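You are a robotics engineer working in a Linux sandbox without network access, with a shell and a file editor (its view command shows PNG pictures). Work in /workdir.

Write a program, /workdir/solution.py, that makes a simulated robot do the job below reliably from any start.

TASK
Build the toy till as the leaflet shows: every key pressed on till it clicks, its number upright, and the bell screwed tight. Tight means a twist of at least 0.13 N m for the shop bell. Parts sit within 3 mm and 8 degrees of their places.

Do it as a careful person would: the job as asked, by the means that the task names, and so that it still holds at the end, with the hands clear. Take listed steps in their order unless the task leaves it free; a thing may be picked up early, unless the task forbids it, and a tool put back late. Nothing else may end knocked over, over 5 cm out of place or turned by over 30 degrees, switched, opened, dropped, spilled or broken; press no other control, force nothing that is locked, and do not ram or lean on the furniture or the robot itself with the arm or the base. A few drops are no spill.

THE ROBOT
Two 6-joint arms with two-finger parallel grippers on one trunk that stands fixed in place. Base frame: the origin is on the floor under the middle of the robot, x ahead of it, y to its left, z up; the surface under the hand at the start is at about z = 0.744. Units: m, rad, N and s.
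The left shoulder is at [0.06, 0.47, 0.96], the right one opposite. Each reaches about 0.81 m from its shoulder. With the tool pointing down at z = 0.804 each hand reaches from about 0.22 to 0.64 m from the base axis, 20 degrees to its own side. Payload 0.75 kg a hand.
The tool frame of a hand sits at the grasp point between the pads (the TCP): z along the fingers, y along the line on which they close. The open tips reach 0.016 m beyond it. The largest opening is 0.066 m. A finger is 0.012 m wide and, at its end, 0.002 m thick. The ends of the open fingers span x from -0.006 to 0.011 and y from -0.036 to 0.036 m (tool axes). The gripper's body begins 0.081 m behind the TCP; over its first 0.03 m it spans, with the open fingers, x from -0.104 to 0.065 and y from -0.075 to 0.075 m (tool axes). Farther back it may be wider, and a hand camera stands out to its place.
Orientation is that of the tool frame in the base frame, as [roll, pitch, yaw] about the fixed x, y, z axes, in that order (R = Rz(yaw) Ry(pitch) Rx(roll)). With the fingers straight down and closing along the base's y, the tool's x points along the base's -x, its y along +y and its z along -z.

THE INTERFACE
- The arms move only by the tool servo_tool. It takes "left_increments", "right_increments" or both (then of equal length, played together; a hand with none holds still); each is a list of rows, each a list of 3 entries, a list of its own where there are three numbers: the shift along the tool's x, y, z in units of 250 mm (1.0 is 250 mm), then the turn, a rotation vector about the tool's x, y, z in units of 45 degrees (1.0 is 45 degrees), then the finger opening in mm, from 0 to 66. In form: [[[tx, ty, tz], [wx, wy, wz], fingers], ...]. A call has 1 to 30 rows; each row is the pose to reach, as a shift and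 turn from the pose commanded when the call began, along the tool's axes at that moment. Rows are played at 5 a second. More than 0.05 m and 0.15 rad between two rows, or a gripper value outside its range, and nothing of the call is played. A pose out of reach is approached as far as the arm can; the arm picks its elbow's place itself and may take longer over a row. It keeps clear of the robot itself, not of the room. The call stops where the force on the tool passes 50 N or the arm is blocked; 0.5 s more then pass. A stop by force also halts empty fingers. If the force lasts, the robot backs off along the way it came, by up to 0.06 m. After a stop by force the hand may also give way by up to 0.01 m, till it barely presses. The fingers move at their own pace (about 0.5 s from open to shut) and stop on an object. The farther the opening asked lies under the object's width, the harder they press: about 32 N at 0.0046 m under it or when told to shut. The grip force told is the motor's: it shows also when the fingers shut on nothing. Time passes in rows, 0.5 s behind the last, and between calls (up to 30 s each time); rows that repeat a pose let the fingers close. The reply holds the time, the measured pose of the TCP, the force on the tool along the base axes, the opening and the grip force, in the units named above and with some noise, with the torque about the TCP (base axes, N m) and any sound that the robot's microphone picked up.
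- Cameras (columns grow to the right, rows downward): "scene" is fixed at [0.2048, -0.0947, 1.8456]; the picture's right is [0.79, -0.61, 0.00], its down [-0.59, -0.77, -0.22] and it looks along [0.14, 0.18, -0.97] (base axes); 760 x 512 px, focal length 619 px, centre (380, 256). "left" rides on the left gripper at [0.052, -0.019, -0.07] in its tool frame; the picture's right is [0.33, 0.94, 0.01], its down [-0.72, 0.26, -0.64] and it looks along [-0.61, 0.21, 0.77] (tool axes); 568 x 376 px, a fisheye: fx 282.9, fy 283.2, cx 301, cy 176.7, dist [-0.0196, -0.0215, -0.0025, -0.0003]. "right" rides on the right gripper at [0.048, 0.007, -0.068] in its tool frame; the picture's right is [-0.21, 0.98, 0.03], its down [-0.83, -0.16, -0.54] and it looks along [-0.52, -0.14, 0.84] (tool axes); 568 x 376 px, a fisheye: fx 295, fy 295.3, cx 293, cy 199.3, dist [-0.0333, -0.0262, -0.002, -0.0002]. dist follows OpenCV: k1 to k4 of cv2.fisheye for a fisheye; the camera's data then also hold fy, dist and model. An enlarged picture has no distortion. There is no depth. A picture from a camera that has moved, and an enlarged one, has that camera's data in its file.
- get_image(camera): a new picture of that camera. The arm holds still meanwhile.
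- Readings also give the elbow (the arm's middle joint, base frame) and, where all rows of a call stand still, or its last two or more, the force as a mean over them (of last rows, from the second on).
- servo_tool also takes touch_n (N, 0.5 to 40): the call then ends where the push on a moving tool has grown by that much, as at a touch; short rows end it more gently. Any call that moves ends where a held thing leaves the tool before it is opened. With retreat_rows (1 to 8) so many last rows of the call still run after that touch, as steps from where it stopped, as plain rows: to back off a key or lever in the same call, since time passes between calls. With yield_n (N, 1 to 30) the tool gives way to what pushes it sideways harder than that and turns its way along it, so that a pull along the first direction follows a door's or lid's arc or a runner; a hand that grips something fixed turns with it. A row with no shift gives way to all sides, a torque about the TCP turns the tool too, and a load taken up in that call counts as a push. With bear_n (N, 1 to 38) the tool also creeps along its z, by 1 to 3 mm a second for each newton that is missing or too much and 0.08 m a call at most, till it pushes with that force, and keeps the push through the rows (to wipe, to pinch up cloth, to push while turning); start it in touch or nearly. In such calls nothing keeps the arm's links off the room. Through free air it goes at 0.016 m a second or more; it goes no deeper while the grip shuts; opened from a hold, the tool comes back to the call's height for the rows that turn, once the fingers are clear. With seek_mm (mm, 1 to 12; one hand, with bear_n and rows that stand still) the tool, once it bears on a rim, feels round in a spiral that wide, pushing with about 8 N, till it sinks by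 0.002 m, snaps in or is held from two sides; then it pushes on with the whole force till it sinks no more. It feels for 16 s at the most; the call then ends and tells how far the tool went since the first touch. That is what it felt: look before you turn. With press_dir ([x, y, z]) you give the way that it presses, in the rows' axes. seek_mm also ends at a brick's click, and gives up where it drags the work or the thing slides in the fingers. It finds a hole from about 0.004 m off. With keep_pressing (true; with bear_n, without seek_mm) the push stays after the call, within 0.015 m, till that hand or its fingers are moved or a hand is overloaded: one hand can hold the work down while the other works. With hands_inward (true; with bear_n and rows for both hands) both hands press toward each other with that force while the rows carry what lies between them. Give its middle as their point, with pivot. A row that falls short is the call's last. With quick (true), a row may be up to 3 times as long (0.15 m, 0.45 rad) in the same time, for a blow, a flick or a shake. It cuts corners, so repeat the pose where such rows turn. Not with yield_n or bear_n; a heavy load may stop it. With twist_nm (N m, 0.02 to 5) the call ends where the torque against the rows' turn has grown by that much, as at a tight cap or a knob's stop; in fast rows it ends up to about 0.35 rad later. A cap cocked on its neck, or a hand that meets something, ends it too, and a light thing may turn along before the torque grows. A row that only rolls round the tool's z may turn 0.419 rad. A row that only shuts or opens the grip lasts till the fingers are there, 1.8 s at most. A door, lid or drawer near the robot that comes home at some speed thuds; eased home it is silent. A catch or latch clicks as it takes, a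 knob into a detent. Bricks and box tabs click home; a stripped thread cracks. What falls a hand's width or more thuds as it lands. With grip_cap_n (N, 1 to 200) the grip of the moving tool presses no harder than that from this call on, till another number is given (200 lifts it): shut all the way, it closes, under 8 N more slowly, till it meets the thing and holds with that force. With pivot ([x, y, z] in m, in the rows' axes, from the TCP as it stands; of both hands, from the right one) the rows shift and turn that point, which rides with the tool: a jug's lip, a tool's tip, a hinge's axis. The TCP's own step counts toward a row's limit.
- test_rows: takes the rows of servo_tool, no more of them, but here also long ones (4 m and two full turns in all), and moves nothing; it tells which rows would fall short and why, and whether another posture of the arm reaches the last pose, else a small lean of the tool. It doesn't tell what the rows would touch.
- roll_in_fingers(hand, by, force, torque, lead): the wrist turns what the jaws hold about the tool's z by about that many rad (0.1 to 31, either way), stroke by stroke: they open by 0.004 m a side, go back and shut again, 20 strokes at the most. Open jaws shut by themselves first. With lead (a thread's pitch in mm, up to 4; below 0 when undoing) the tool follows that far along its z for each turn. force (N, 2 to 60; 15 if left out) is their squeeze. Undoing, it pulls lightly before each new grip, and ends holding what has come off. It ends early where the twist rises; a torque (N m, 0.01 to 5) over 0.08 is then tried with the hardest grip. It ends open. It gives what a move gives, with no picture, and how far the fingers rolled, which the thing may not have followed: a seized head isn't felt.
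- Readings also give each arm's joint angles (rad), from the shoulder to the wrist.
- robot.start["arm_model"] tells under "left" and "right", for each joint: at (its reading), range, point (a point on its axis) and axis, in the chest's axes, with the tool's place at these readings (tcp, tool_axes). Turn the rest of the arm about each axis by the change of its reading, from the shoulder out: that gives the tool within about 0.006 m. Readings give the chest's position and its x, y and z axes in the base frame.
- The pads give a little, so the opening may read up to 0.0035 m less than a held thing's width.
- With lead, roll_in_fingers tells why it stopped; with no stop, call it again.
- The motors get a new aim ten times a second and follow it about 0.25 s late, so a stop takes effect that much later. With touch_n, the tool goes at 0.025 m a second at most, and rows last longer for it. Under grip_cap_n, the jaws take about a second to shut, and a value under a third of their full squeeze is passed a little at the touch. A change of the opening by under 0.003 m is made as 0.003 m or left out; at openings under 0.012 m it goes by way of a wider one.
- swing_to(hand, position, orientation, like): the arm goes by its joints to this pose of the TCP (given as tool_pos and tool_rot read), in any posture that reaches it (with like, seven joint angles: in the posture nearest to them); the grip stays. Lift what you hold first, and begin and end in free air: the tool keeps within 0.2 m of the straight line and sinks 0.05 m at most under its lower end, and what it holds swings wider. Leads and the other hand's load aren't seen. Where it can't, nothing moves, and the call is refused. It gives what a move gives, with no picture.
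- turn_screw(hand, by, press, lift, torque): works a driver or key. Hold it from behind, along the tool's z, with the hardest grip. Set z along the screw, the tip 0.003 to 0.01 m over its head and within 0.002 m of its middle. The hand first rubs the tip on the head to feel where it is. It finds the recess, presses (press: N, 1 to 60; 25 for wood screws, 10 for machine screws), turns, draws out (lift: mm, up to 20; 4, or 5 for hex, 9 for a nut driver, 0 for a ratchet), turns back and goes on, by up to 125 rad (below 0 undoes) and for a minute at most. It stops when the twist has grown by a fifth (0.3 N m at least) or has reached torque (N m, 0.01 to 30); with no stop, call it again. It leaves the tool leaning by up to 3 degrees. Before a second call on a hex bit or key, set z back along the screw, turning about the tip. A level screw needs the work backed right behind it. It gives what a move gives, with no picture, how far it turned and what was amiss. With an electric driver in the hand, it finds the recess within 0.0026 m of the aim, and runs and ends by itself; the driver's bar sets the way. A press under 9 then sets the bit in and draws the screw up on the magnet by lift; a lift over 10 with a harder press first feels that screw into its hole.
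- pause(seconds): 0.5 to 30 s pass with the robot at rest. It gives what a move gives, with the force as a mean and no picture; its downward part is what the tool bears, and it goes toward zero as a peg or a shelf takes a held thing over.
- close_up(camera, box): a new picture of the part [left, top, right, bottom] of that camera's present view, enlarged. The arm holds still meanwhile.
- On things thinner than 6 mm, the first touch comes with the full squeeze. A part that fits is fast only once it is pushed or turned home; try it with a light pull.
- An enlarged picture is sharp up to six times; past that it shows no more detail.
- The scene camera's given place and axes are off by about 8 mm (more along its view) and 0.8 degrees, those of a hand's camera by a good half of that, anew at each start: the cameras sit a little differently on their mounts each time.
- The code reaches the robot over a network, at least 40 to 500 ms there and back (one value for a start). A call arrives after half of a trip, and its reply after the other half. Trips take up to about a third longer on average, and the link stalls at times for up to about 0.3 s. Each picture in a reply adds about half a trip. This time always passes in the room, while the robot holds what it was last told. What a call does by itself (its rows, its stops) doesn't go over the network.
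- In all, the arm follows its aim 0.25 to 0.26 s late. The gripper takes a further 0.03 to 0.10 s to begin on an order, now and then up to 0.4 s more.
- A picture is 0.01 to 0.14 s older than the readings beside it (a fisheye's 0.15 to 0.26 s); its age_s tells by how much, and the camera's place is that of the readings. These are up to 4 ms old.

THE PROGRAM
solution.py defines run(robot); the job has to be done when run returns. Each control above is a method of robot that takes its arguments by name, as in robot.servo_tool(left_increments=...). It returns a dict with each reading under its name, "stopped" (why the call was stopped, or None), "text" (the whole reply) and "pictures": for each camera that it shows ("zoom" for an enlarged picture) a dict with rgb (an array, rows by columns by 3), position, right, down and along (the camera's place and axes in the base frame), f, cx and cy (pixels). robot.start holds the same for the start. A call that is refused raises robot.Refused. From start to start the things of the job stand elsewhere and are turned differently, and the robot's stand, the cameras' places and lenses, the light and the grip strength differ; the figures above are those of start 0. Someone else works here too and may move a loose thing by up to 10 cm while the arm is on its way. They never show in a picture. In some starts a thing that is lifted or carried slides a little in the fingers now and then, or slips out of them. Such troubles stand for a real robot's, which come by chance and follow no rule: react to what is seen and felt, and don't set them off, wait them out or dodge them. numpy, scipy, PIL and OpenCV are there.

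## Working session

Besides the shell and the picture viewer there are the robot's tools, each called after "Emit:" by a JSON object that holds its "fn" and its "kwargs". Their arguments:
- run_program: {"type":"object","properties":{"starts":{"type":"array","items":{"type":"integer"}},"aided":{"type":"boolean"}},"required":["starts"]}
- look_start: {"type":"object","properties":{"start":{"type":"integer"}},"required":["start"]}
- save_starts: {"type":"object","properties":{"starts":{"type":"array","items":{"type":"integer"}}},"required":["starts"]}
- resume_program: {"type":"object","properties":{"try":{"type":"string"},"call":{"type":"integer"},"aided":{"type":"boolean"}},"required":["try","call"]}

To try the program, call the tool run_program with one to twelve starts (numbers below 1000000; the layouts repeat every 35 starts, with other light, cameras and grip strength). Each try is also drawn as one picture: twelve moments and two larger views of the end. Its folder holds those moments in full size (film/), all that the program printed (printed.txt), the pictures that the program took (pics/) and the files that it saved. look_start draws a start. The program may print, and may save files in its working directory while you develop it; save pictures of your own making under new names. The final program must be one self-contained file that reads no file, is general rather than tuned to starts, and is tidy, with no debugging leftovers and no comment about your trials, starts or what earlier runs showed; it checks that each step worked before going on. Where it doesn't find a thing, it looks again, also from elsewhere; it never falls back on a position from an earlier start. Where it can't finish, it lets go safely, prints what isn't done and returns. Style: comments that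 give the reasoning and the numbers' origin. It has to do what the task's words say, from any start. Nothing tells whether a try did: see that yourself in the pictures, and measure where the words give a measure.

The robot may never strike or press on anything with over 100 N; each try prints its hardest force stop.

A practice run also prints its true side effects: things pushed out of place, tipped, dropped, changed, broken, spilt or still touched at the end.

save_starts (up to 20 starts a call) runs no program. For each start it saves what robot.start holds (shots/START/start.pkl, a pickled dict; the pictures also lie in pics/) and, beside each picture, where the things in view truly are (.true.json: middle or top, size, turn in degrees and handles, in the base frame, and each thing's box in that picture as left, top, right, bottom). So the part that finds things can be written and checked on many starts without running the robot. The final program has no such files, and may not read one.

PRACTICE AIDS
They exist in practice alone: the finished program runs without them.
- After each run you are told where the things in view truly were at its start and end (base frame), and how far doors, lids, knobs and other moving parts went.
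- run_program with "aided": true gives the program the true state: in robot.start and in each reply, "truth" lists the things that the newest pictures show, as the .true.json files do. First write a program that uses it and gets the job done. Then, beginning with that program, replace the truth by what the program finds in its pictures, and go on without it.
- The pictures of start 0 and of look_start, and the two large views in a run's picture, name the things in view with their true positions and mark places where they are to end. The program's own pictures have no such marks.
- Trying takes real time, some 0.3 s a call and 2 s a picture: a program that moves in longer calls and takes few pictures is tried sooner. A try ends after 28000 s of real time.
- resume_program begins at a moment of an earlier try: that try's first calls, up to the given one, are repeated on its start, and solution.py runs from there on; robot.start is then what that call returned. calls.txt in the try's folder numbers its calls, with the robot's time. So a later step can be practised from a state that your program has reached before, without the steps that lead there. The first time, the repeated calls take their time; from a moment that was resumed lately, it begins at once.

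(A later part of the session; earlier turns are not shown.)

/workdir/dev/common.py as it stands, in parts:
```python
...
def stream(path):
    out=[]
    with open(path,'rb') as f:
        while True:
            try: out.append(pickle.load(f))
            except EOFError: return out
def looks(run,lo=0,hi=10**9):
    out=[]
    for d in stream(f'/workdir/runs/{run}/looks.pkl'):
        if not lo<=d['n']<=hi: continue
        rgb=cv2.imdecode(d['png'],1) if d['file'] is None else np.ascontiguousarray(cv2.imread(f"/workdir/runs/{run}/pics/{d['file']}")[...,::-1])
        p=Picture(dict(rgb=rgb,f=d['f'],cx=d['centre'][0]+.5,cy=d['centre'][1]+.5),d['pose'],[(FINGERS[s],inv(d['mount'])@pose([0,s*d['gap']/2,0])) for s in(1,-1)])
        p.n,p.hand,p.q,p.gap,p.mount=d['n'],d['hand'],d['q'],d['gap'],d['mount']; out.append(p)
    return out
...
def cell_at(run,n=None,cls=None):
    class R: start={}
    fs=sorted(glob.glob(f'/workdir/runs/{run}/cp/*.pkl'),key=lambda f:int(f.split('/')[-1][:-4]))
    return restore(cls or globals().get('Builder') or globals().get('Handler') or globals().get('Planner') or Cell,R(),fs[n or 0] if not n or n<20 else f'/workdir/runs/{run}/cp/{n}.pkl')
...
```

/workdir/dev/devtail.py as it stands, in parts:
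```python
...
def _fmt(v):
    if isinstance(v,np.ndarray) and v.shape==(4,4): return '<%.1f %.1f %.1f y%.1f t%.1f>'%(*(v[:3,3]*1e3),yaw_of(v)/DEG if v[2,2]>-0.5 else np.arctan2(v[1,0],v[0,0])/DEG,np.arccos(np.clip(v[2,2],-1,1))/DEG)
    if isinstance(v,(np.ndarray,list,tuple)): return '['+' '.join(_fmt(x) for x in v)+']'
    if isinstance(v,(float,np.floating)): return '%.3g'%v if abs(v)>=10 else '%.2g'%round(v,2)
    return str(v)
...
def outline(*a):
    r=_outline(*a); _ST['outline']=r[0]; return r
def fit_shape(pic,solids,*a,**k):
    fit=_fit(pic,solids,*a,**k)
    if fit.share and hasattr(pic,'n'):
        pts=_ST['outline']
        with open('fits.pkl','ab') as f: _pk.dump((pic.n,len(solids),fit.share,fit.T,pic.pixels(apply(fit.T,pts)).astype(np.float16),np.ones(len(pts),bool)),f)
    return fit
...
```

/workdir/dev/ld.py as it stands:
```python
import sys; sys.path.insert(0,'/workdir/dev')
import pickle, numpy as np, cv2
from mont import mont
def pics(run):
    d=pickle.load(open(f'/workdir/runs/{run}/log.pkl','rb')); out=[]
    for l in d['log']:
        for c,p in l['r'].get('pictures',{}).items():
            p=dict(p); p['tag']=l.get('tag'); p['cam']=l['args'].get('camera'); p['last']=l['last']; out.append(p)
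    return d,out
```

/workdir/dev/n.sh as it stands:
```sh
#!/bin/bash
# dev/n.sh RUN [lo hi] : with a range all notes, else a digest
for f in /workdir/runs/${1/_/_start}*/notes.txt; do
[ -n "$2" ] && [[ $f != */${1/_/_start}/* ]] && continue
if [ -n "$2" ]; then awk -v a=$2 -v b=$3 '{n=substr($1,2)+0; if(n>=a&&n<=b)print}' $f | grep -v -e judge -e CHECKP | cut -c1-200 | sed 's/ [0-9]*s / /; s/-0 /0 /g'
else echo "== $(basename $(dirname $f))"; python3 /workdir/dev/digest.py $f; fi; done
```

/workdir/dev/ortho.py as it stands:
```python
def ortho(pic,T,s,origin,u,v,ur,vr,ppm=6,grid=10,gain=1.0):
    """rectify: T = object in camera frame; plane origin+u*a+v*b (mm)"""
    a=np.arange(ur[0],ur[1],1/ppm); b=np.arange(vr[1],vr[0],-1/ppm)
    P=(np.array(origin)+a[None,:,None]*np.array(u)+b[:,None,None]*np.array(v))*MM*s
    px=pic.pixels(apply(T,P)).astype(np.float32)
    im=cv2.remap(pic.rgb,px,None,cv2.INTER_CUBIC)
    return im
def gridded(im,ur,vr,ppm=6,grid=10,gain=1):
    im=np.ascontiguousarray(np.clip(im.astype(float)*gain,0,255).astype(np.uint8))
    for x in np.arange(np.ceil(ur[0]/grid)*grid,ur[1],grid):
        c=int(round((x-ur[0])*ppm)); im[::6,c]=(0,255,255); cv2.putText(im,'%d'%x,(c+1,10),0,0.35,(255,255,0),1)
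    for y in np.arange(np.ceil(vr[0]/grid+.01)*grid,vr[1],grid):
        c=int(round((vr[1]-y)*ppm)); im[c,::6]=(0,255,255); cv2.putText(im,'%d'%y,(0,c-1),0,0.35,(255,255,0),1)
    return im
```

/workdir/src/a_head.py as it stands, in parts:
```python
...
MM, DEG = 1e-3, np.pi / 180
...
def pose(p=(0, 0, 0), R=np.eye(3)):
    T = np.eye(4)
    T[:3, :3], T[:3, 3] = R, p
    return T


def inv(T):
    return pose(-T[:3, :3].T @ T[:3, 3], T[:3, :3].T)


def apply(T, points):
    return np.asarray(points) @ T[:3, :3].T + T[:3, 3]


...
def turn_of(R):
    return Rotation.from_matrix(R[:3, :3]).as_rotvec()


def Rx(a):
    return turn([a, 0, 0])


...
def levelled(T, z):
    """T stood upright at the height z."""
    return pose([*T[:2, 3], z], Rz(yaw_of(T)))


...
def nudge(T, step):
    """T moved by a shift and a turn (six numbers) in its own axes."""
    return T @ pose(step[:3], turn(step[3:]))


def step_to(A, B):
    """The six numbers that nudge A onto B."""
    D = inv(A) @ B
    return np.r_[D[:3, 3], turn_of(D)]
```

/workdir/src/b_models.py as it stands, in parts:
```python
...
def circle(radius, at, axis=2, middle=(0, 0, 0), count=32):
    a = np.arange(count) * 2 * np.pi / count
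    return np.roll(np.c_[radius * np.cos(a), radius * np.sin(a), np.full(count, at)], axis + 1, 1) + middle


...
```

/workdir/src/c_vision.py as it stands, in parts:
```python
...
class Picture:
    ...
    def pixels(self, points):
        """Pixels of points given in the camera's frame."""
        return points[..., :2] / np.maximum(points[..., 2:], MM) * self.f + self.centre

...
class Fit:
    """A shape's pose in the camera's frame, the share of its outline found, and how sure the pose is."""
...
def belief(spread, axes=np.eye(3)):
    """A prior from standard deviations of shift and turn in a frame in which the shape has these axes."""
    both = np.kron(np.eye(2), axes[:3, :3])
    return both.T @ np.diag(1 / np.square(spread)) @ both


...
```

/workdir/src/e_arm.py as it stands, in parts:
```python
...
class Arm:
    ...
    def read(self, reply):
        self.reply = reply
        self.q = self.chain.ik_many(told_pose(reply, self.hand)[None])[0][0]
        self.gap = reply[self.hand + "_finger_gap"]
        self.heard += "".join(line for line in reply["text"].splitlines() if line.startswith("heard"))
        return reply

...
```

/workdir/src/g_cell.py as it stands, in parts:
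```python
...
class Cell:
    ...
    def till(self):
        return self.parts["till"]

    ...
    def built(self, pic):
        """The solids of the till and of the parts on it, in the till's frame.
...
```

```bash
cd /workdir && dev/n.sh 060_ | cut -c1-220; grep -n -E "feed|TROUBLE|see_held drawer|proud drawer|calibrated" runs/060_start294/notes.txt | cut -c1-170 | head -70
```

```text
== 060_start292
#296 find bell 0.79 <356.6 -182.0 750.3 y4.2 t0.0> 
#304 [stopped in row 5 (left hand): the held thing left the tool; the commanded pose is now the measured one] 
#304 TROUBLE the left arm was stopped: stopped in row 5 (left hand): the held thing left the tool; the commanded pose is now the m 
#312 find drawer 0.94 <434.4 210.6 742.9 y-175.7 t0.0> 
#326 find drawer 0.92 <347.3 208.6 742.9 y-175.5 t0.0> 
#329 find 4 0.87 <246.1 284.5 750.8 y-171.5 t0.0> 
#332 find 6 0.93 <294.9 285.5 750.8 y-5.1 t0.0> 
#871 see_held 1 0.94 21.4 [-0.25 0.52 3.9 8.4 0.89 -4.1] 
#1005 see_held brown 0.94 4.1 [-1.3 -0 3.1 9.6 0.02 -1.2] 
#1173 1967s picks 30 | tries drawer:6 6:2 | proud 19 total:-1.4
== 060_start294
#416 TROUBLE the till is not seen where it was  
#421 see_held drawer 0.53 50.4 [0.56 0.19 0.03 4.2 7.3 5.9] x6
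#561 TROUBLE the till is not seen where it was  
#607 see_held drawer 0.54 50.4 [0.7 -0.24 -0.63 -0.12 10 2] 
#1122 see_held roll 0.93 30 [0.07 0.01 3.1 -0.31 4.4 -1] 
#1198 1843s picks 31 | tries drawer:46 | proud 19 drawer:-1.0 bell:-2.9 4:-1.3 5:-1.3 0:1.1 total:-1.4 brown:-1.0 post:1.0 display:1.0
== 060_start295
#964 1252s picks 27 | tries drawer:6 4:2 2:2 | proud 19 4:-1.0
== 060_start309
#209 find total 0.86 <309.7 62.0 741.0 y90.8 t0.0> 
#1036 1752s picks 31 | tries drawer:6 3:2 0:2 brown:2 | proud 19 bell:-2.6 1:1.1 total:-1.2 roll:1.3 post:1.0 display:1.2
== 060_start323
#200 find bell 0.96 <404.7 -557.6 749.6 y-1.3 t0.0> 
#1066 poke right 2.3 <1.3 0.0 38.0 y-0.0 t164.0> 
#1076 1610s picks 30 | tries drawer:6 | proud 19 bell:-2.4 silver:-1.1 roll:2.8
== 060_start329
#308 TROUBLE something lies where the key 1 was to be set down  
#489 find bell 0.8 <468.2 -508.3 747.1 y-0.4 t0.0> 
#1068 1347s picks 29 | tries drawer:6 6:2 3:2 | proud 19 bell:-1.5 total:-1.0 roll:1.1
== 060_start336
#348 find bell 0.96 <414.8 -9.4 736.2 y-0.9 t0.0> 
#352 find total 0.78 <480.8 263.1 736.7 y122.5 t0.0> 
#532 [stopped in row 9 (left hand): the force on the tool passed its limit at 50 N (the readings are from after the stop); the com 
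#593 see_held drawer 0.81 55.4 [-1.3 0.28 4.1 5 -9 0.26] 
#804 see_held 8 0.99 21.9 [-1.9 0.05 4.5 2.6 1.1 -2.1] 
#962 see_held 2 1 21.9 [-1.4 -0.04 3.6 3.9 1.2 0.4] 
#1055 see_held total 0.91 21.6 [-1.6 0.36 3.3 3.6 4.7 0] 
#1248 1661s picks 31 | tries drawer:6 4:2 gold:2 | proud 19 bell:-2.5 total:-1.7 silver:-1.0 roll:1.1 post:1.2 display:1.6
== 060_start344
#292 find 0 0.97 <295.0 -173.5 742.3 y55.9 t0.0> 
#941 see_held gold 0.96 4.1 [-1.1 -0.01 3.4 5.5 0.02 -9.4] 
#1046 1398s picks 32 | tries drawer:6 total:2 | proud 19 bell:-2.8 1:1.6 total:-1.5 brown:-1.4 silver:-1.3
1:#51 69s calibrated [7 7] 0.98 0.67 <561.2 -9.2 740.7 y-82.5 t0.0> [[8.6 -0.32 -0.87 -2.4 -13.3 47.6] [26.2 7.1 -13.1 -43.7 -43.9 20.4]]
265:#368 541s see_held drawer 0.87 50.4 [-0.64 0.59 1.1 20.1 1 -3.6]
267:#369 541s see_held drawer 0.87 50.4 [0.04 0.07 0.02 2.6 -0.18 0.74]
269:#372 545s see_held drawer 0.82 50.4 [0.31 -0.03 -0.17 2.8 9.7 1.5]
270:#372 545s feed <3.2 -77.1 1.3 y4.5 t1.1>
272:#375 548s see_held drawer 0.85 50.4 [-0.03 -0.04 0.08 -3.6 3.6 -0.84]
273:#375 548s feed <1.9 -59.2 1.0 y5.4 t0.6>
276:#380 556s see_held drawer 0.83 50.4 [0.13 0.02 -0.11 0.83 -3.4 0.29]
277:#380 556s feed <0.3 -46.8 -0.4 y5.3 t0.3>
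279:#384 562s see_held drawer 0.79 50.4 [-0.05 0.01 0.42 2.9 6.7 0.49]
280:#384 562s feed <1.7 -40.0 -1.2 y0.4 t0.8>
282:#387 565s see_held drawer 0.76 50.4 [0 -0.02 -0.08 -0.25 -0.92 0.29]
283:#387 565s feed <2.8 -24.8 -1.2 y2.5 t0.8>
285:#390 568s see_held drawer 0.71 50.4 [0.01 0.05 -0.01 1.6 -0.85 0.29]
286:#390 568s feed <-0.3 -28.6 -1.1 y-0.3 t0.7>
288:#393 572s see_held drawer 0.71 50.4 [-0.02 -0.01 0.11 2.2 1.9 0.47]
289:#393 572s feed <2.6 -16.1 -1.5 y3.3 t0.9>
291:#396 575s see_held drawer 0.71 50.4 [-0.01 0.05 0.01 0.77 0.82 0.5]
292:#396 575s feed <0.2 -20.0 -1.7 y0.2 t0.6>
294:#399 578s see_held drawer 0.7 50.4 [-0.02 -0.02 0.07 2.1 -0.62 0.41]
295:#399 578s feed <2.5 -14.7 -1.8 y3.3 t0.8>
297:#402 582s see_held drawer 0.72 50.4 [-0.03 0.03 0.07 1.2 0.49 0.48]
298:#402 582s feed <-0.7 -19.6 -1.8 y-0.7 t0.7>
300:#405 585s see_held drawer 0.69 50.4 [0.04 -0.02 -0.1 -0.24 -0.85 0.2]
301:#405 585s feed <2.4 -12.9 -1.9 y3.0 t0.9>
303:#408 588s see_held drawer 0.7 50.4 [-0.04 0.06 0.12 1.7 0.17 -0.11]
304:#408 588s feed <-0.5 -16.7 -2.1 y-0.4 t0.7>
306:#411 591s see_held drawer 0.69 50.4 [0.05 -0.05 -0.17 0.23 -1 0.59]
307:#411 591s feed <2.2 -12.0 -1.7 y2.9 t0.9>
309:#414 595s see_held drawer 0.7 50.4 [-0.04 0.05 0.1 1.1 0.05 -0.04]
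310:#414 595s feed <-0.1 -16.1 -2.0 y-0.5 t0.7>
312:#416 598s TROUBLE the till is not seen where it was 
313:#419 603s see_held drawer 0.79 50.4 [-0.39 -0.02 -0.4 -2.4 5.5 -2.3]
314:#421 606s see_held drawer 0.53 50.4 [0.56 0.19 0.03 4.2 7.3 5.9]
344:#469 696s see_held drawer 0.88 50.4 [-0.13 0.58 1.2 19.1 1.7 -2.2]
347:#472 699s see_held drawer 0.8 50.4 [0.31 0.04 -0.11 6.3 8.7 1.8]
348:#472 699s feed <3.2 -75.0 1.6 y4.6 t0.9>
350:#475 702s see_held drawer 0.78 50.4 [-0.11 0.04 0.25 0.88 3.2 0.47]
351:#475 702s feed <1.0 -60.2 2.1 y4.8 t0.5>
354:#479 709s see_held drawer 0.83 50.4 [0.2 -0.04 -0.17 -0.89 -3.4 0.59]
355:#479 709s feed <0.8 -47.5 -0.3 y5.2 t0.2>
357:#483 716s see_held drawer 0.81 50.4 [0.01 0.02 0.1 2.4 -2.2 0.04]
358:#483 716s feed <1.7 -46.0 -0.6 y2.6 t0.7>
360:#486 719s see_held drawer 0.82 50.4 [-0.02 -0.02 -0.07 -1.5 -1.6 0.07]
361:#486 719s feed <-3.3 -53.9 2.4 y0.2 t0.5>
363:#489 722s see_held drawer 0.83 50.4 [0.07 -0.04 -0.14 0.57 -0.13 0.36]
364:#489 722s feed <2.5 -59.0 5.5 y5.0 t0.1>
367:#496 733s see_held drawer 0.83 50.4 [-0.03 0.04 0.07 -0.15 -0.43 -0.41]
368:#496 733s feed <-0.2 -47.0 -0.2 y4.5 t0.2>
370:#500 739s see_held drawer 0.8 50.4 [0.03 -0.01 0.01 1.3 -1.1 -0.26]
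371:#500 739s feed <2.3 -44.1 -0.7 y2.8 t0.6>
373:#503 742s see_held drawer 0.84 50.4 [-0.01 -0.01 -0.03 -1.1 -0.91 -0.06]
374:#503 742s feed <-6.2 -52.0 1.5 y-0.2 t0.4>
376:#506 745s see_held drawer 0.81 50.4 [0.03 0 -0.04 1.1 1.2 1]
377:#506 745s feed <1.3 -59.3 1.3 y5.1 t0.2>
380:#510 751s see_held drawer 0.83 50.4 [0.14 -0.02 -0.01 0.96 -7.9 0.65]
381:#510 751s feed <0.7 -46.4 -0.9 y5.2 t0.4>
383:#514 758s see_held drawer 0.8 50.4 [0.05 0.02 -0.02 2.5 -4 0.17]
384:#514 758s feed <2.1 -45.7 -0.3 y2.9 t0.6>
386:#517 760s see_held drawer 0.83 50.4 [-0.02 -0.08 -0.19 -1.7 -0.74 0.24]
387:#517 760s feed <-3.1 -53.8 2.3 y0.9 t0.5>
389:#520 764s see_held drawer 0.83 50.4 [-0.03 0.04 0.14 0.11 0.98 -0.29]
390:#520 764s feed <2.8 -57.8 4.2 y5.0 t0.2>
393:#525 771s see_held drawer 0.83 50.4 [0.02 0.01 -0.01 -0.53 -1 -0.26]
394:#525 771s feed <0.3 -46.4 -0.3 y5.1 t0.1>
396:#529 778s see_held drawer 0.79 50.4 [-0.07 -0.02 0.28 3.1 6.8 1]
397:#529 778s feed <1.8 -41.2 -0.6 y0.4 t1.0>
399:#532 781s see_held drawer 0.76 50.4 [-0.02 0.03 0.12 -0.49 -0.61 -0.68]
400:#532 781s feed <3.5 -25.7 -1.5 y3.8 t0.7>
402:#535 784s see_held drawer 0.77 50.4 [-0.01 0.05 0.04 0.36 0.89 -0.23]
```

```bash
cd /workdir && cat > /tmp/t5.py <<'E'
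exec(open('/workdir/dev/common.py').read())
import re,os
for run in sorted(r.split('/')[-1] for p in('060','057','056') for r in glob.glob(f'/workdir/runs/{p}_*')):
    N=open(f'/workdir/runs/{run}/notes.txt').read()
    n=int(re.search(r'#(\d+) \d+s CHECKPOINT held drawer',N)[1]); c=cell_at(run,n); arm=c.arms[c.busy]; d=arm.part; m=arm.chain.mount
    pic=looks(run,n,n)[0]
    g=d.grasps[np.argmin(np.sum((d.grasps-inv(arm.held))**2*[1,1,1,1e3],(1,2)))]
    f=Fit(inv(m)@arm.held)
    for reach,slack in((3*MM,0.6*MM),(MM,0.3*MM),(MM,0.2*MM)): f=fit_shape(pic,d.solids,f.T,belief([.005]*3+[.05]*3),reach,pic.fingers,slack)
    H=m@f.T
    print(run[:3],run[9:],arm.hand[0],'%.2f'%c.scale,re.search(rf'#{n} \d+s see_held drawer (.*)',N)[1],'| free',round(f.share,2),_fmt(step_to(arm.held,H)*1e3),'vs grasp',_fmt(step_to(inv(g),H)[[0,4,5]]*1e3),'mount',_fmt(step_to(arm.chain.told_mount,m)[3:]*1e3))
E
OMP_NUM_THREADS=1 python3 /tmp/t5.py; sed -n 262,310p src/f_find.py
```

```text
056 220 l 1.03 0.85 53 [-0.18 0.12 -0 -1.5 0.71 -4.2] | free 0.87 [-0.01 -0 -0.02 -0.07 -0.17 -0.06] vs grasp [-0.27 1.4 4.1] mount [0.58 -1.8 1.2]
056 228 l 1.00 0.87 51.8 [-0.93 -0.12 2.1 -0.24 -3 0.69] | free 0.88 [-0.01 0.02 -0.01 0.48 -0.49 -0.24] vs grasp [0.12 -0.25 -0.93] mount [-2.9 -2.3 6.2]
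056 231 l 1.08 0.82 55.5 [-1.9 0.2 4 -1.5 -3.7 -7.8] | free 0.82 [-0.12 0.07 0.01 1.3 2.1 1.1] vs grasp [-0.55 3.5 8.8] mount [5.6 -3.9 -1]
056 232 l 0.92 0.86 47.2 [-0.2 0.59 1.7 18.1 -2.5 1.9] | free 0.88 [0.11 0.07 -0.1 1.8 -6.7 -1.2] vs grasp [0.14 -24.9 -3] mount [-1.4 -5.1 -4]
057 237 l 0.97 0.88 50.2 [-0.85 -0.04 1.8 -0.03 1.2 1.6] | free 0.88 [0 -0 -0 -0.09 0.02 0] vs grasp [0.05 0.48 -1.6] mount [0.96 -5.6 -4.2]
057 238 l 0.99 0.8 51 [-0.92 0.08 1.4 2.4 -2 0.86] | free 0.8 [0.18 0.1 -0.2 2.3 -7.5 -1.4] vs grasp [0.2 -9.9 -2.3] mount [2.1 3 -4.3]
057 251 l 1.07 0.74 55.1 [-0.68 0.2 0.81 -3 -3 -1.8] | free 0.74 [-0.01 0.02 0.01 0.35 0.02 0.34] vs grasp [-0.33 3.4 1.3] mount [-0.21 -3.1 -1.2]
057 255 l 1.03 0.82 52.7 [0.25 -0.01 -0.31 -1.8 -3.5 9.7] | free 0.83 [0.01 0.02 0.01 0.7 -0.22 -0.08] vs grasp [0.18 1.5 -9.7] mount [-0.51 -0.73 0.02]
057 256 l 1.05 0.87 54.1 [-0.04 0.16 0.15 -0.32 -1.5 -2.4] | free 0.87 [-0 -0 -0.01 -0.06 -0.1 -0] vs grasp [-0.22 0.22 2.4] mount [1.7 0.21 1.8]
057 263 l 1.00 0.87 51.3 [-0.7 -0.23 0.98 -4.9 -1 -0.69] | free 0.87 [0.01 0 0.02 0.24 0.51 0.06] vs grasp [0.06 5.4 0.76] mount [5.3 6.6 1.2]
057 266 l 1.08 0.83 55.4 [-0.6 0.32 3.3 -0.5 -9.7 -9.2] | free 0.83 [-0.01 0.03 0.04 1.3 -0.14 0.14] vs grasp [-0.56 0.35 9.4] mount [-3 3.5 6.4]
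057 278 l 0.94 0.91 48.3 [0.24 -0.15 0.58 0.11 -0.29 5.8] | free 0.91 [0.01 -0 -0 0.02 -0.36 -0.19] vs grasp [0.27 -0.47 -6] mount [0.94 -3.4 -11.2]
060 292 l 1.06 0.87 54.7 [-0.26 0.08 1 -0.69 0.52 0.73] | free 0.88 [0.01 -0.01 -0.02 -0.45 -0.02 -0.1] vs grasp [-0.08 0.67 -0.83] mount [10.9 5.4 1.1]
060 294 l 0.98 0.87 50.4 [-0.64 0.59 1.1 20.1 1 -3.6] | free 0.87 [0.07 -0 -0.01 -0.01 -2.9 -0.72] vs grasp [0.05 -22.9 2.9] mount [-0.28 -3.8 -3]
060 295 l 0.93 0.93 48.1 [0.2 0.13 0.26 -1.8 -2.9 -3] | free 0.93 [-0.01 0.01 0.01 0.33 0.25 0.09] vs grasp [-0.25 2 3.1] mount [-4.1 -2.1 4.2]
060 309 l 1.07 0.89 54.8 [-1.4 0.07 0.39 1.5 -5.3 10.5] | free 0.89 [0.01 0.01 0.02 0.5 -0.15 -0.07] vs grasp [0.23 -1.7 -10.6] mount [-5.6 7.2 -1.5]
060 323 l 1.07 0.8 55.2 [-0.39 -0.02 1.3 -2.6 -1.8 -2.6] | free 0.79 [-0 -0.01 -0.01 -0.24 0.1 -0.08] vs grasp [-0.13 2.7 2.5] mount [-1.4 -2.9 -9.9]
060 329 l 0.98 0.76 50 [-0.06 0.07 1.1 5.3 -0.92 -0.73] | free 0.76 [0 -0.02 -0.02 -0.69 -0.2 -0.08] vs grasp [0.09 -5.5 0.65] mount [2.2 4.4 0.21]
060 336 l 1.08 0.81 55.4 [-1.3 0.28 4.1 5 -9 0.26] | free 0.81 [0.2 0.16 -0.16 4 -9.8 -1.9] vs grasp [0.09 -14.7 -2.2] mount [-5.6 -0.6 2.2]
060 344 l 1.07 0.91 55.1 [-0.26 0.06 1.3 4.2 -0.13 3.8] | free 0.91 [0.01 0.01 -0.01 0.08 -0.34 -0.18] vs grasp [0.18 -4 -4.5] mount [1.8 -0.18 -3.2]
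    marks = {"drawer": knob_match, "display": screen_match}.get(part.name, sign_match)
    matches = [marks(pic, part, T @ S, others) for S in part.lookalikes]
    best = int(np.argmax([(0.7 if match is None else match) - 1e-3 * k for k, match in enumerate(matches)]))
    if matches[best] is None:
        return 0.65 * by_outline * (min(match or 0 for match in matches) > -0.75), T @ part.lookalikes[best]
    return share * min(1, in_view + 0.25) * matches[best] * (matches[best] > 0.7), T @ part.lookalikes[best]


def identify(pic, point, length, level, candidates, others, fallen, leaning):
    """Which of the candidate parts lies about this point? Gives judge's verdict and the part."""
    pixel, fits, verdicts = pic.pixels(apply(inv(pic.pose), point)), {}, []
    for part in candidates:
        if part.radius not in fits:                  # keys of one colour share a fit
            fits[part.radius] = locate(pic, part, pixel, abs(length / 2 - part.radius), level,
                                       part.rests if fallen else part.rests[:1], others, leaning)
        score, T = judge(pic, part, *fits[part.radius], others)
        verdicts.append((score * (fallen or score > 0 and T[2, 2] > 0.9), T, part))
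    return max(verdicts, key=lambda v: v[0])


def coins_in_rack(pic, parts, T, others):
    """The coins seen in the slots of the rack at pose T, as (coin, score, pose). The slots are 47.5 mm apart.

    Against the rack's own wood, in whatever light, silver is bluer, and copper is redder than brass is. An empty slot is only darker.
    """
    def place(name, x):
        return T @ pose(np.array([x, 0, SLOTS[name][1] / 2 + 4]) * MM * rack.scale)

    rack, steps = parts["rack"], {}
    wood, visible = seen_on(pic, T, np.array([(x, y, 13) for x in (-70, -24, 24, 70) for y in (-15, 15)]) * MM * rack.scale, Z, others)
    others = others + [(rack.solids, inv(pic.pose) @ T)]
    for x in (-47.5, 0, 47.5):
        pixels, in_view = inside_of(pic, parts["brown"], place("brown", x), others)
        if in_view > 0.6 and visible.sum() > 3:
            steps[x] = np.median(sample(pic.log, pixels)[0], 0) - np.median(wood[visible], 0)
    names, redness = {}, {}
    for x, (r, g, b) in steps.items():
        red = r - g - 0.15 * (g - b)
        if b - r > 0.18:
            names[x] = "silver"
        elif r - b > 0.12 and (red > 0.16 or r + 2 * (r - b) > -0.2):
            redness[x] = red
    names.update({x: "brown" if red > (np.mean([*redness.values()]) if len(redness) == 2 else 0.14) else "gold" for x, red in redness.items()})
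    for x, name in names.items():
        fit = fit_shape(pic, parts[name].solids, inv(pic.pose) @ place(name, x),
                        belief([2 * MM, 0.7 * MM, 0.5 * MM, 0.05, 0.001, 0.02]), 2 * MM, others, 0.3 * MM)
        note("coin", name, steps[x], fit.share)
        if fit.share > 0.6:
            yield parts[name], fit.share, pic.pose @ fit.T
```

```bash
cd /workdir && cat > /tmp/t6.py <<'E'
exec(open('/workdir/dev/common.py').read())
import re,os
def go(run,lo,hi):
    N=open(f'/workdir/runs/{run}/notes.txt').read()
    n=int(re.search(r'#(\d+) \d+s CHECKPOINT held drawer',N)[1]); c=cell_at(run,n); arm=c.arms[c.busy]; d=arm.part; m=arm.chain.mount
    F=stream(f'/workdir/runs/{run}/fits.pkl'); H=inv(m)@arm.held
    for k in [int(x) for x in re.findall(r'#(\d+) \d+s feed',N) if lo<=int(x)<=hi]:
        pic=looks(run,k-1,k-1)[0]; T=[f for f in F if f[0]==k-1][-1][3]; c.till.pose=pic.pose@T
        f=Fit(T)
        for reach,slack in((3*MM,0.6*MM),(MM,0.3*MM),(MM,0.3*MM)): f=fit_shape(pic,c.built(pic),f.T,belief([.005]*3+[.05]*3),reach,pic.fingers+[(d.solids,H)],slack)
        R=inv(f.T@d.place)@H
        print(run,k,'%.2f'%f.share,'till tilt',_fmt(turn_of(inv(levelled(pic.pose@T,0))@pic.pose@T)[:2]*1e3),'free',_fmt(turn_of(inv(levelled(pic.pose@f.T,0))@pic.pose@f.T)[:2]*1e3),'z %.1f'%((pic.pose@f.T)[2,3]*1e3-c.table*1e3),'rel',_fmt(R[:3,3]*1e3),_fmt(turn_of(R)*1e3))
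go('060_start294',370,400); go('060_start294',590,640); go('056_start232',0,2000); go('060_start329',0,2000)
E
OMP_NUM_THREADS=1 python3 /tmp/t6.py; dev/n.sh 060_294 590 660 | grep -E "see_held|feed|plan" | head -30
```

```text
060_start294 372 0.87 till tilt [5.9 3.3] free [5.9 3.2] z -0.4 rel [3 -139 1.3] [-9.6 4.8 80.7]
060_start294 375 0.90 till tilt [6.2 2.3] free [6.4 2.5] z -0.4 rel [1.7 -122 1.2] [2 4 95.4]
060_start294 380 0.90 till tilt [6.1 2.2] free [6.2 2.4] z -0.3 rel [0.11 -109 -0.22] [14.8 0.42 94.2]
060_start294 384 0.88 till tilt [4.9 2] free [5 2.1] z -0.4 rel [1.5 -102 -0.51] [7.6 -4.3 9]
060_start294 387 0.88 till tilt [4.6 7.3] free [5.1 8.8] z 0.1 rel [2.6 -87.1 -0.56] [7.5 -7.9 45.9]
060_start294 390 0.89 till tilt [5.5 9.5] free [6 10.9] z 0.7 rel [-0.45 -90.7 -0.5] [7.4 -4.2 -3.7]
060_start294 393 0.94 till tilt [2.1 13.9] free [2.5 15.5] z 1.2 rel [2.3 -78.3 -0.8] [4.4 -3.8 58.9]
060_start294 396 0.90 till tilt [3.8 16.8] free [4 18.5] z 1.8 rel [-0.1 -82.1 -1] [12.9 -1.9 6.3]
060_start294 399 0.97 till tilt [1.1 16.3] free [1.3 18.3] z 1.8 rel [2.1 -77 -1.1] [5.2 0.74 60.1]
060_start294 593 0.00 till tilt [14.3 3.6] free [14.3 3.6] z 0.3 rel [-1.5 -122 26.4] [644 12.4 73.2]
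060_start294 596 0.00 till tilt [17.6 3.5] free [17.6 3.5] z 0.2 rel [-0.38 -104 20.6] [659 20 83.2]
060_start294 600 0.00 till tilt [22 1.8] free [22 1.8] z 1.1 rel [-1.1 -88.4 18.7] [664 23.3 103]
060_start294 604 0.00 till tilt [19.7 2.4] free [19.7 2.4] z 0.6 rel [0.89 -89.4 19] [664 -13.2 -3.5]
060_start294 607 0.00 till tilt [17.3 1.9] free [17.3 1.9] z 0.7 rel [-0.31 -62.4 18.9] [668 -11.6 2.7]
060_start294 610 0.00 till tilt [18 2.8] free [18 2.8] z 0.5 rel [-0.82 -48.3 18.9] [666 -23.3 -17.5]
056_start232 348 0.94 till tilt [3.2 -0.2] free [3.3 -0.15] z -0.3 rel [0.29 -131 4] [-2.5 12.7 82.3]
056_start232 351 0.90 till tilt [3.1 -1.2] free [2.9 -0.92] z -0.1 rel [0.24 -113 2.9] [4.6 -14.2 79.8]
056_start232 355 0.90 till tilt [3.1 -0.35] free [3.1 -0.29] z -0.3 rel [-1.7 -102 -0.23] [9 -19.7 76.7]
056_start232 359 0.92 till tilt [2.7 -0.81] free [2.7 -0.8] z 0.3 rel [1.2 -93.7 0.94] [6.7 -22.3 -7.6]
056_start232 362 0.93 till tilt [1.5 -0.28] free [1.7 -0.18] z -0.2 rel [-0.33 -73.9 0.72] [3.4 -19.3 -6.8]
056_start232 365 0.94 till tilt [1.6 0.27] free [1.6 0.42] z 0.1 rel [-0.16 -58 0.8] [4.4 -22.9 -7]
060_start329 432 0.92 till tilt [2.2 4.2] free [2.3 4.2] z -0.5 rel [0.94 -137 2] [3.6 3.7 89.2]
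060_start329 435 0.92 till tilt [1.9 3.6] free [1.9 3.7] z -0.4 rel [0.55 -121 2.6] [2.6 0.93 88.3]
060_start329 439 0.93 till tilt [1.9 3] free [1.9 3.1] z -0.6 rel [-0.67 -109 0.11] [10.9 1.1 89.3]
060_start329 443 0.93 till tilt [1.7 2.8] free [1.8 2.9] z -0.4 rel [1.3 -100 0.5] [3.1 -3.8 1.9]
060_start329 446 0.90 till tilt [0.94 3.4] free [0.96 3.6] z -0.7 rel [-0.33 -78.7 0.79] [4.5 -4.6 3.1]
060_start329 449 0.88 till tilt [1.5 4] free [1.5 4.4] z -0.6 rel [-0.25 -62.3 0.78] [4.8 -5.4 4.9]
#593 see_held drawer 0.57 50.4 [-0.07 0.01 0.17 0.49 5.5 -0.92]
#593 feed <-0.3 -76.1 7.2 y4.6 t1.3>
#596 see_held drawer 0.51 50.4 [0.18 -0.07 0.02 -0.83 5.9 0.55]
#596 feed <0.9 -58.1 1.2 y5.2 t0.5>
#600 see_held drawer 0.47 50.4 [0.54 -0.16 -0.17 0.73 9.7 2.2]
#600 feed <0.7 -42.3 -0.9 y6.4 t0.1>
#604 see_held drawer 0.48 50.4 [0.7 -0.19 -0.3 1.5 11.4 1.7]
#604 feed <0.7 -43.3 -0.6 y0.0 t0.2>
#607 see_held drawer 0.54 50.4 [0.7 -0.24 -0.63 -0.12 10 2]
#607 feed <-0.3 -16.3 -0.7 y0.4 t0.1>
#610 see_held drawer 0.52 50.4 [0.6 -0.26 -0.43 -0.93 10.9 1.4]
#610 feed <-1.1 -2.2 -0.7 y-0.9 t0.2>
#629 plan bell right 0.03 0.53 <520.0 -444.2 760.4 y-180.0 t180.0> None
```

```bash
cd /workdir && cat > /tmp/t7.py <<'E'
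exec(open('/workdir/dev/common.py').read())
import re,os
out=[]
for run in sorted(r.split('/')[-1] for p in('060','057','056','054') for r in glob.glob(f'/workdir/runs/{p}_*')):
    N=open(f'/workdir/runs/{run}/notes.txt').read()
    n=int(re.search(r'#(\d+) \d+s CHECKPOINT held drawer',N)[1]); c=cell_at(run,n); arm=c.arms[c.busy]; d=arm.part; m=arm.chain.mount
    pic=looks(run,n,n)[0]
    g=d.grasps[np.argmin(np.sum((d.grasps-inv(arm.held))**2*[1,1,1,1e3],(1,2)))]
    held=inv(nudge(g,step_to(g,inv(arm.held))*[1,0,1,0,1,0])); res=[]
    for roll in(0.005,0.0003):
        prior=belief([4*MM,0.2*MM,2*MM,roll,0.003,0.005],held)
        rough=fit_shape(pic,d.solids,inv(m)@held,prior,4*MM,pic.fingers,4*MM/14); f=fit_shape(pic,d.solids,rough.T,prior,MM,pic.fingers,0.2*MM)
        res+=[f.share,step_to(np.eye(4),m@f.T@inv(held))*1e3]
        if run=='060_start294':
            T=f.T if roll<0.001 else inv(m)@arm.held
            im=cv2.resize(pic.rgb,None,fx=3,fy=3,interpolation=cv2.INTER_CUBIC); px=pic.pixels(apply(T,outline(pic,(d.solids,T),pic.fingers,4)[0]))*3+1
            for u in px: cv2.circle(im,(int(u[0]*8),int(u[1]*8)),10,(255,0,0),-1,cv2.LINE_AA,3)
            if not out: lo,hi=np.int32(px.min(0))-20,np.int32(px.max(0))+20
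            out.append(im[lo[1]:hi[1],lo[0]:hi[0]][::-1,::-1])
    print(run[:3],run[9:],_fmt(res))
cv2.imwrite('/tmp/a.png',np.vstack(out)[...,::-1])
E
OMP_NUM_THREADS=1 python3 /tmp/t7.py
```

```text
054 226 [0.9 [-0.01 0.02 0.01 1.7 0.37 -4.1] 0.9 [-0.01 -0.03 -0.01 0.04 0.38 -4.5]]
054 239 [0.84 [-0.01 0.26 0.06 1.2 -0.81 -0.98] 0.85 [0.01 0.24 -0.02 -0.01 -0.92 -1.2]]
054 240 [0.94 [-0.01 -0.01 0.01 1.6 0.95 -1.7] 0.94 [-0.01 -0.05 -0 0.03 1.1 -1.9]]
054 241 [0.97 [-0.01 -0.02 0.03 8.2 0.32 4] 0.94 [0.03 -0.22 -0.13 0.33 1.3 2.2]]
054 242 [0.89 [-0.02 -0.06 0.02 0.22 0.52 1.5] 0.89 [-0.02 -0.07 0.02 0.01 0.53 1.4]]
054 243 [0.95 [-0.03 0.08 0.03 5.4 1.7 1.1] 0.91 [-0.03 -0.02 0.02 0.08 2.2 0.3]]
054 258 [0.95 [-0.01 0.12 0.02 0.93 0.41 -1.1] 0.94 [-0 0.1 -0.01 0.02 0.53 -1.3]]
054 260 [0.87 [-0.01 0.3 0.01 -2.2 -0.29 5.2] 0.87 [-0.01 0.36 0.02 -0.08 -0.4 5.7]]
056 220 [0.86 [-0.01 0.13 0.03 -1.4 -0.07 -4.1] 0.85 [-0.01 0.16 0.03 -0.05 -0.32 -3.9]]
056 228 [0.88 [-0.01 -0.09 0.03 0.04 -0.57 0.93] 0.88 [-0.01 -0.09 0.04 -0 -0.48 0.94]]
056 231 [0.82 [-0.01 0.2 0 -0.71 -2 -7.5] 0.83 [-0.01 0.23 -0.01 -0.01 -2.1 -7.4]]
056 232 [0.89 [-0.01 0.67 0.12 21.4 -1.1 2.3] 0.84 [0.08 0.22 -0.58 -0.01 1.9 -0.88]]
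057 237 [0.88 [-0 -0.04 0 -0.05 0.07 1.6] 0.88 [-0 -0.04 0 -0 0.06 1.6]]
057 238 [0.8 [0 0.09 0 2.8 -0.71 0.91] 0.81 [0.02 0.04 -0.11 0.02 -0.36 0.53]]
057 251 [0.75 [0.02 0.2 0.01 -2.6 -0.88 -1.7] 0.76 [0.01 0.27 0.06 -0.07 -1.2 -1.2]]
057 255 [0.83 [0.01 -0.01 -0.01 -1.7 -0.64 9.6] 0.83 [0 0.04 0.02 -0.04 -0.82 10]]
057 256 [0.88 [0 0.16 -0 -0.29 -0.15 -2.4] 0.87 [0 0.17 -0 -0.03 -0.03 -2.4]]
057 263 [0.87 [0 -0.24 -0 -4.9 -0.18 -0.67] 0.85 [-0 -0.09 0.04 -0.11 -0.61 0.12]]
057 266 [0.83 [0.02 0.31 -0.02 -0.38 -1.6 -9.2] 0.83 [0.02 0.33 -0.02 -0.03 -1.6 -9.2]]
057 278 [0.91 [0 -0.15 0 0.13 0 5.8] 0.91 [-0 -0.15 0 -0 -0 5.8]]
060 292 [0.87 [-0 0.08 0 -0.7 0.11 0.74] 0.87 [-0 0.1 0.02 -0.03 -0.04 0.8]]
060 294 [0.87 [-0 0.59 0.01 19.5 0.41 -3.8] 0.75 [0.04 0.16 -0.34 0.1 3 -8]]
060 295 [0.93 [0 0.14 -0.01 -1.7 -0.49 -3] 0.92 [0.01 0.17 -0.02 -0.04 -0.53 -2.7]]
060 309 [0.89 [0 0.08 -0 1.5 -0.48 10.6] 0.89 [0 0.04 -0.02 0.1 -0.39 10.4]]
060 323 [0.8 [-0 -0.02 0 -2.6 -0.16 -2.6] 0.79 [0 0.08 0 -0.08 -0.01 -1.7]]
060 329 [0.76 [0 0.07 -0 5.4 -0.24 -0.7] 0.76 [-0 -0 -0.01 0.03 -0.01 -1.9]]
060 336 [0.81 [0.02 0.31 -0 5.4 -2.1 0.31] 0.81 [0.01 0.14 -0.02 0.07 -1.9 -0.85]]
060 344 [0.91 [-0 0.07 0 4.2 -0 3.8] 0.9 [0.01 -0.04 -0.09 0.12 0.49 3.1]]
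```

View /tmp/a.png

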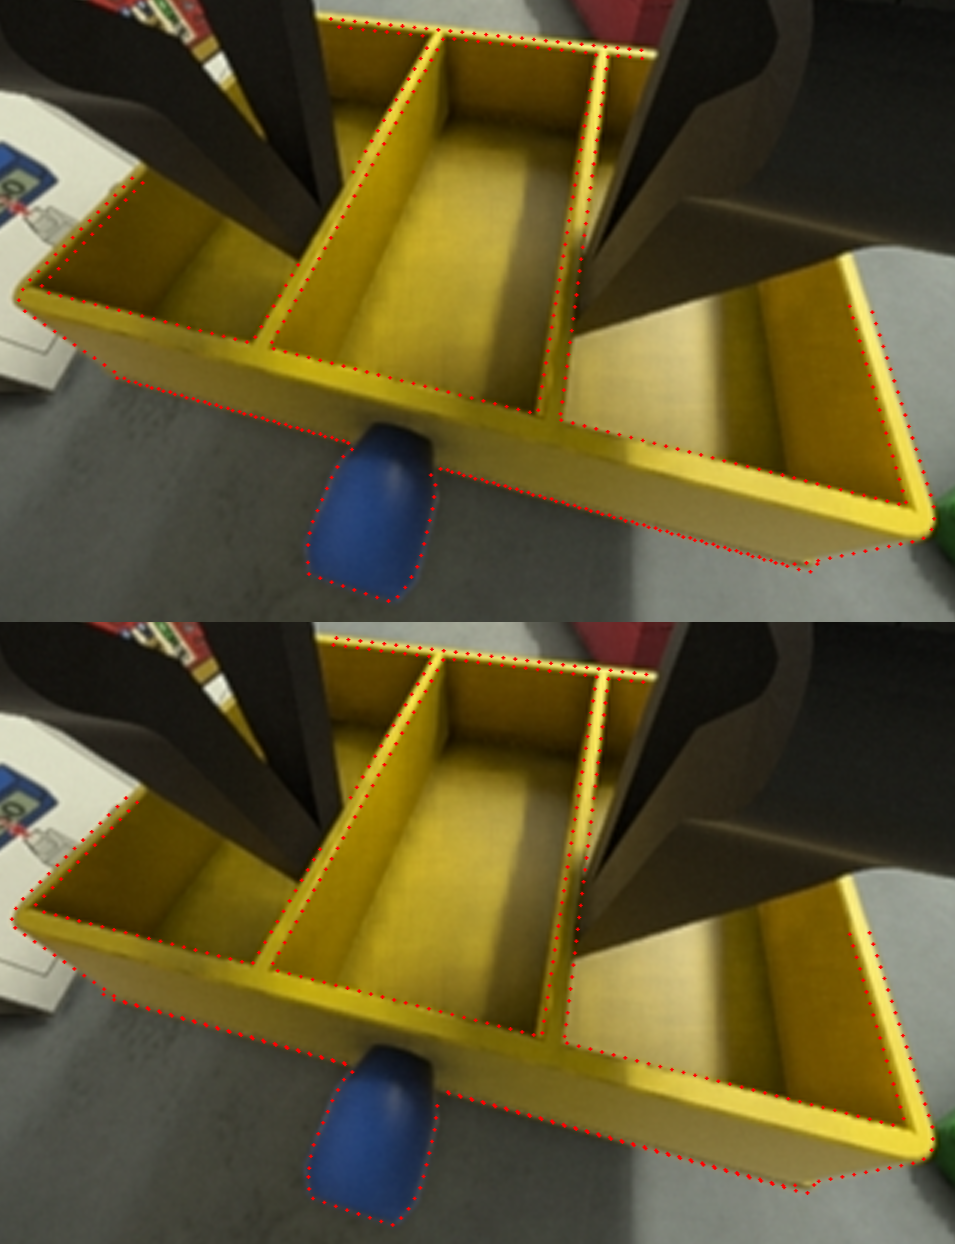

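```bash
cd /workdir && grep -E "see_held drawer|grip drawer" runs/056_start232/notes.txt | cut -c1-120; grep -E "see_held drawer|grip drawer" runs/060_start294/notes.txt | awk '{n=substr($1,2)+0; if(n<370||n>415&&n<473||n>560)print}'; grep -E "see_held [0-9]" runs/060_start294/notes.txt | head -8; cat > /tmp/t7.py <<'E'
exec(open('/workdir/dev/common.py').read())
import re,os
for run in ('060_start294','056_start232','060_start329','054_start241'):
    N=open(f'/workdir/runs/{run}/notes.txt').read()
    n=int(re.search(r'#(\d+) \d+s CHECKPOINT held drawer',N)[1]); c=cell_at(run,n); arm=c.arms[c.busy]; d=arm.part; m=arm.chain.mount
    g=d.grasps[np.argmin(np.sum((d.grasps-inv(arm.held))**2*[1,1,1,1e3],(1,2)))]
    held=inv(nudge(g,step_to(g,inv(arm.held))*[1,0,1,0,1,0]))
    for pic in looks(run,n,n)+looks(run,n+4,n+4):
      res=[]
      for roll in(-20,-10,0,10,20,30,40):
        h=pose(R=Rx(roll*1e-3))@held; f=Fit(inv(m)@h)
        for reach,slack in((3*MM,0.3*MM),(MM,0.2*MM),(MM,0.1*MM)): f=fit_shape(pic,d.solids,f.T,belief([4*MM,2*MM,2*MM,0.0001,0.01,0.01],h),reach,pic.fingers,slack)
        res+=[f.share,step_to(np.eye(4),m@f.T@inv(held))[[1]]*1e3]
      print(run[:3],run[9:],_fmt(res))
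    print('  mount',_fmt(step_to(arm.chain.told_mount,m)*1e3),_fmt(m[:3,3]*1e3),arm.chain.lens['f'])
E
OMP_NUM_THREADS=1 python3 /tmp/t7.py
```

```text
#341 494s grip drawer 47.2 47.9 32.9
#343 496s see_held drawer 0.86 47.2 [-0.2 0.59 1.7 18.1 -2.5 1.9]
#344 496s see_held drawer 0.85 47.2 [-0.04 0.17 0.1 7.5 -1.1 1.6]
#348 502s see_held drawer 0.78 47.2 [0.05 -0.67 -0.33 -25.5 3.5 -5.9]
#351 506s see_held drawer 0.8 47.2 [0 -0.13 0.06 -5.3 1.3 -1.3]
#355 513s see_held drawer 0.79 47.2 [0.01 -0.07 -0.02 -1.1 0.15 -0.07]
#359 520s see_held drawer 0.79 47.2 [0.03 -0.03 -0.19 0.85 -3.9 0.33]
#362 524s see_held drawer 0.7 47.2 [-0.03 -0.04 0.13 -1.4 3.4 -0.39]
#365 527s see_held drawer 0.7 47.2 [-0.02 -0.05 -0 -0.35 1.2 0.1]
#366 539s grip drawer 50.4 51 33.1
#368 541s see_held drawer 0.87 50.4 [-0.64 0.59 1.1 20.1 1 -3.6]
#369 541s see_held drawer 0.87 50.4 [0.04 0.07 0.02 2.6 -0.18 0.74]
#419 603s see_held drawer 0.79 50.4 [-0.39 -0.02 -0.4 -2.4 5.5 -2.3]
#421 606s see_held drawer 0.53 50.4 [0.56 0.19 0.03 4.2 7.3 5.9]
#467 694s grip drawer 50.4 51 32.9
#469 696s see_held drawer 0.88 50.4 [-0.13 0.58 1.2 19.1 1.7 -2.2]
#472 699s see_held drawer 0.8 50.4 [0.31 0.04 -0.11 6.3 8.7 1.8]
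#564 818s see_held drawer 0.77 50.4 [-0.36 -0.02 -0.63 3 8.6 -1.9]
#566 822s see_held drawer 0.86 50.4 [-0.42 0.09 0.53 -0.65 14.4 -0.23]
#587 856s grip drawer 50.4 51 32.9
#589 858s see_held drawer 0.67 50.4 [-0.73 0.26 1.6 4.7 7.7 -1.1]
#593 863s see_held drawer 0.57 50.4 [-0.07 0.01 0.17 0.49 5.5 -0.92]
#596 867s see_held drawer 0.51 50.4 [0.18 -0.07 0.02 -0.83 5.9 0.55]
#600 874s see_held drawer 0.47 50.4 [0.54 -0.16 -0.17 0.73 9.7 2.2]
#604 882s see_held drawer 0.48 50.4 [0.7 -0.19 -0.3 1.5 11.4 1.7]
#607 886s see_held drawer 0.54 50.4 [0.7 -0.24 -0.63 -0.12 10 2]
#610 889s see_held drawer 0.52 50.4 [0.6 -0.26 -0.43 -0.93 10.9 1.4]
#206 249s see_held 0 1 19.8 [-0.85 0.44 1.4 6 -1.9 -1.4]
#210 256s see_held 0 0.97 19.8 [-0.31 -0.25 0.37 -0.79 -0.36 -2]
#224 279s see_held 8 0.98 19.8 [-1.1 0.3 0.64 2.3 0.12 0.79]
#226 284s see_held 8 1 19.8 [0.04 0.09 -0.06 2.3 0.1 1.2]
#239 306s see_held 6 0.99 19.8 [-0.93 0.14 0.08 2.8 0.34 0.19]
#242 311s see_held 6 0.99 19.8 [-0.18 0.17 0.36 2.7 0.32 0.64]
#257 337s see_held 7 0.89 19.8 [-0.96 -0.17 1.8 1.2 0.42 -2]
#260 343s see_held 7 0.73 19.8 [-0.17 0.09 0.26 2.8 0.17 -0.18]
060 294 [0.8 [0.69] 0.79 [0.88] 0.77 [0.19] 0.82 [0.37] 0.87 [0.59] 0.86 [0.78] 0.8 [0.9]]
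060 294 [0.71 [0.72] 0.68 [0.85] 0.79 [0.13] 0.82 [0.4] 0.82 [0.56] 0.81 [0.75] 0.76 [0.97]]
  mount [0.55 0.84 -7.6 -0.28 -3.8 -3] [55.5 -19.2 -73.6] 277.3
056 232 [0.79 [0.58] 0.82 [-0.03] 0.84 [0.23] 0.82 [0.41] 0.88 [0.62] 0.86 [0.89] 0.84 [1.1]]
056 232 [0.71 [-0.45] 0.7 [-0.16] 0.69 [0.02] 0.68 [0.43] 0.74 [0.71] 0.74 [0.72] 0.76 [0.89]]
  mount [-4.4 1.2 4.2 -1.4 -5.1 -4] [43.1 -17.2 -66.1] 274.3
060 329 [0.76 [0.42] 0.77 [-0.19] 0.77 [-0.01] 0.78 [0.13] 0.78 [0.35] 0.74 [0.59] 0.68 [0.79]]
060 329 [0.7 [-0.67] 0.78 [-0.53] 0.8 [-0.13] 0.76 [0.2] 0.76 [0.34] 0.71 [0.58] 0.68 [0.84]]
  mount [-1.1 -5.5 1.2 2.2 4.4 0.21] [53.6 -12.9 -60.2] 276.1
054 241 [0.75 [-0.55] 0.82 [-0.36] 0.93 [-0.23] 0.98 [0.02] 0.92 [0.28] 0.86 [0.43] 0.77 [0.68]]
054 241 [0.7 [-1.2] 0.72 [-0.87] 0.75 [-0.56] 0.77 [-0.31] 0.76 [0.06] 0.74 [0.32] 0.68 [0.53]]
  mount [2.3 0.66 1.1 8.8 3.9 -0.94] [54.3 -5.8 -68.4] 263.3
```

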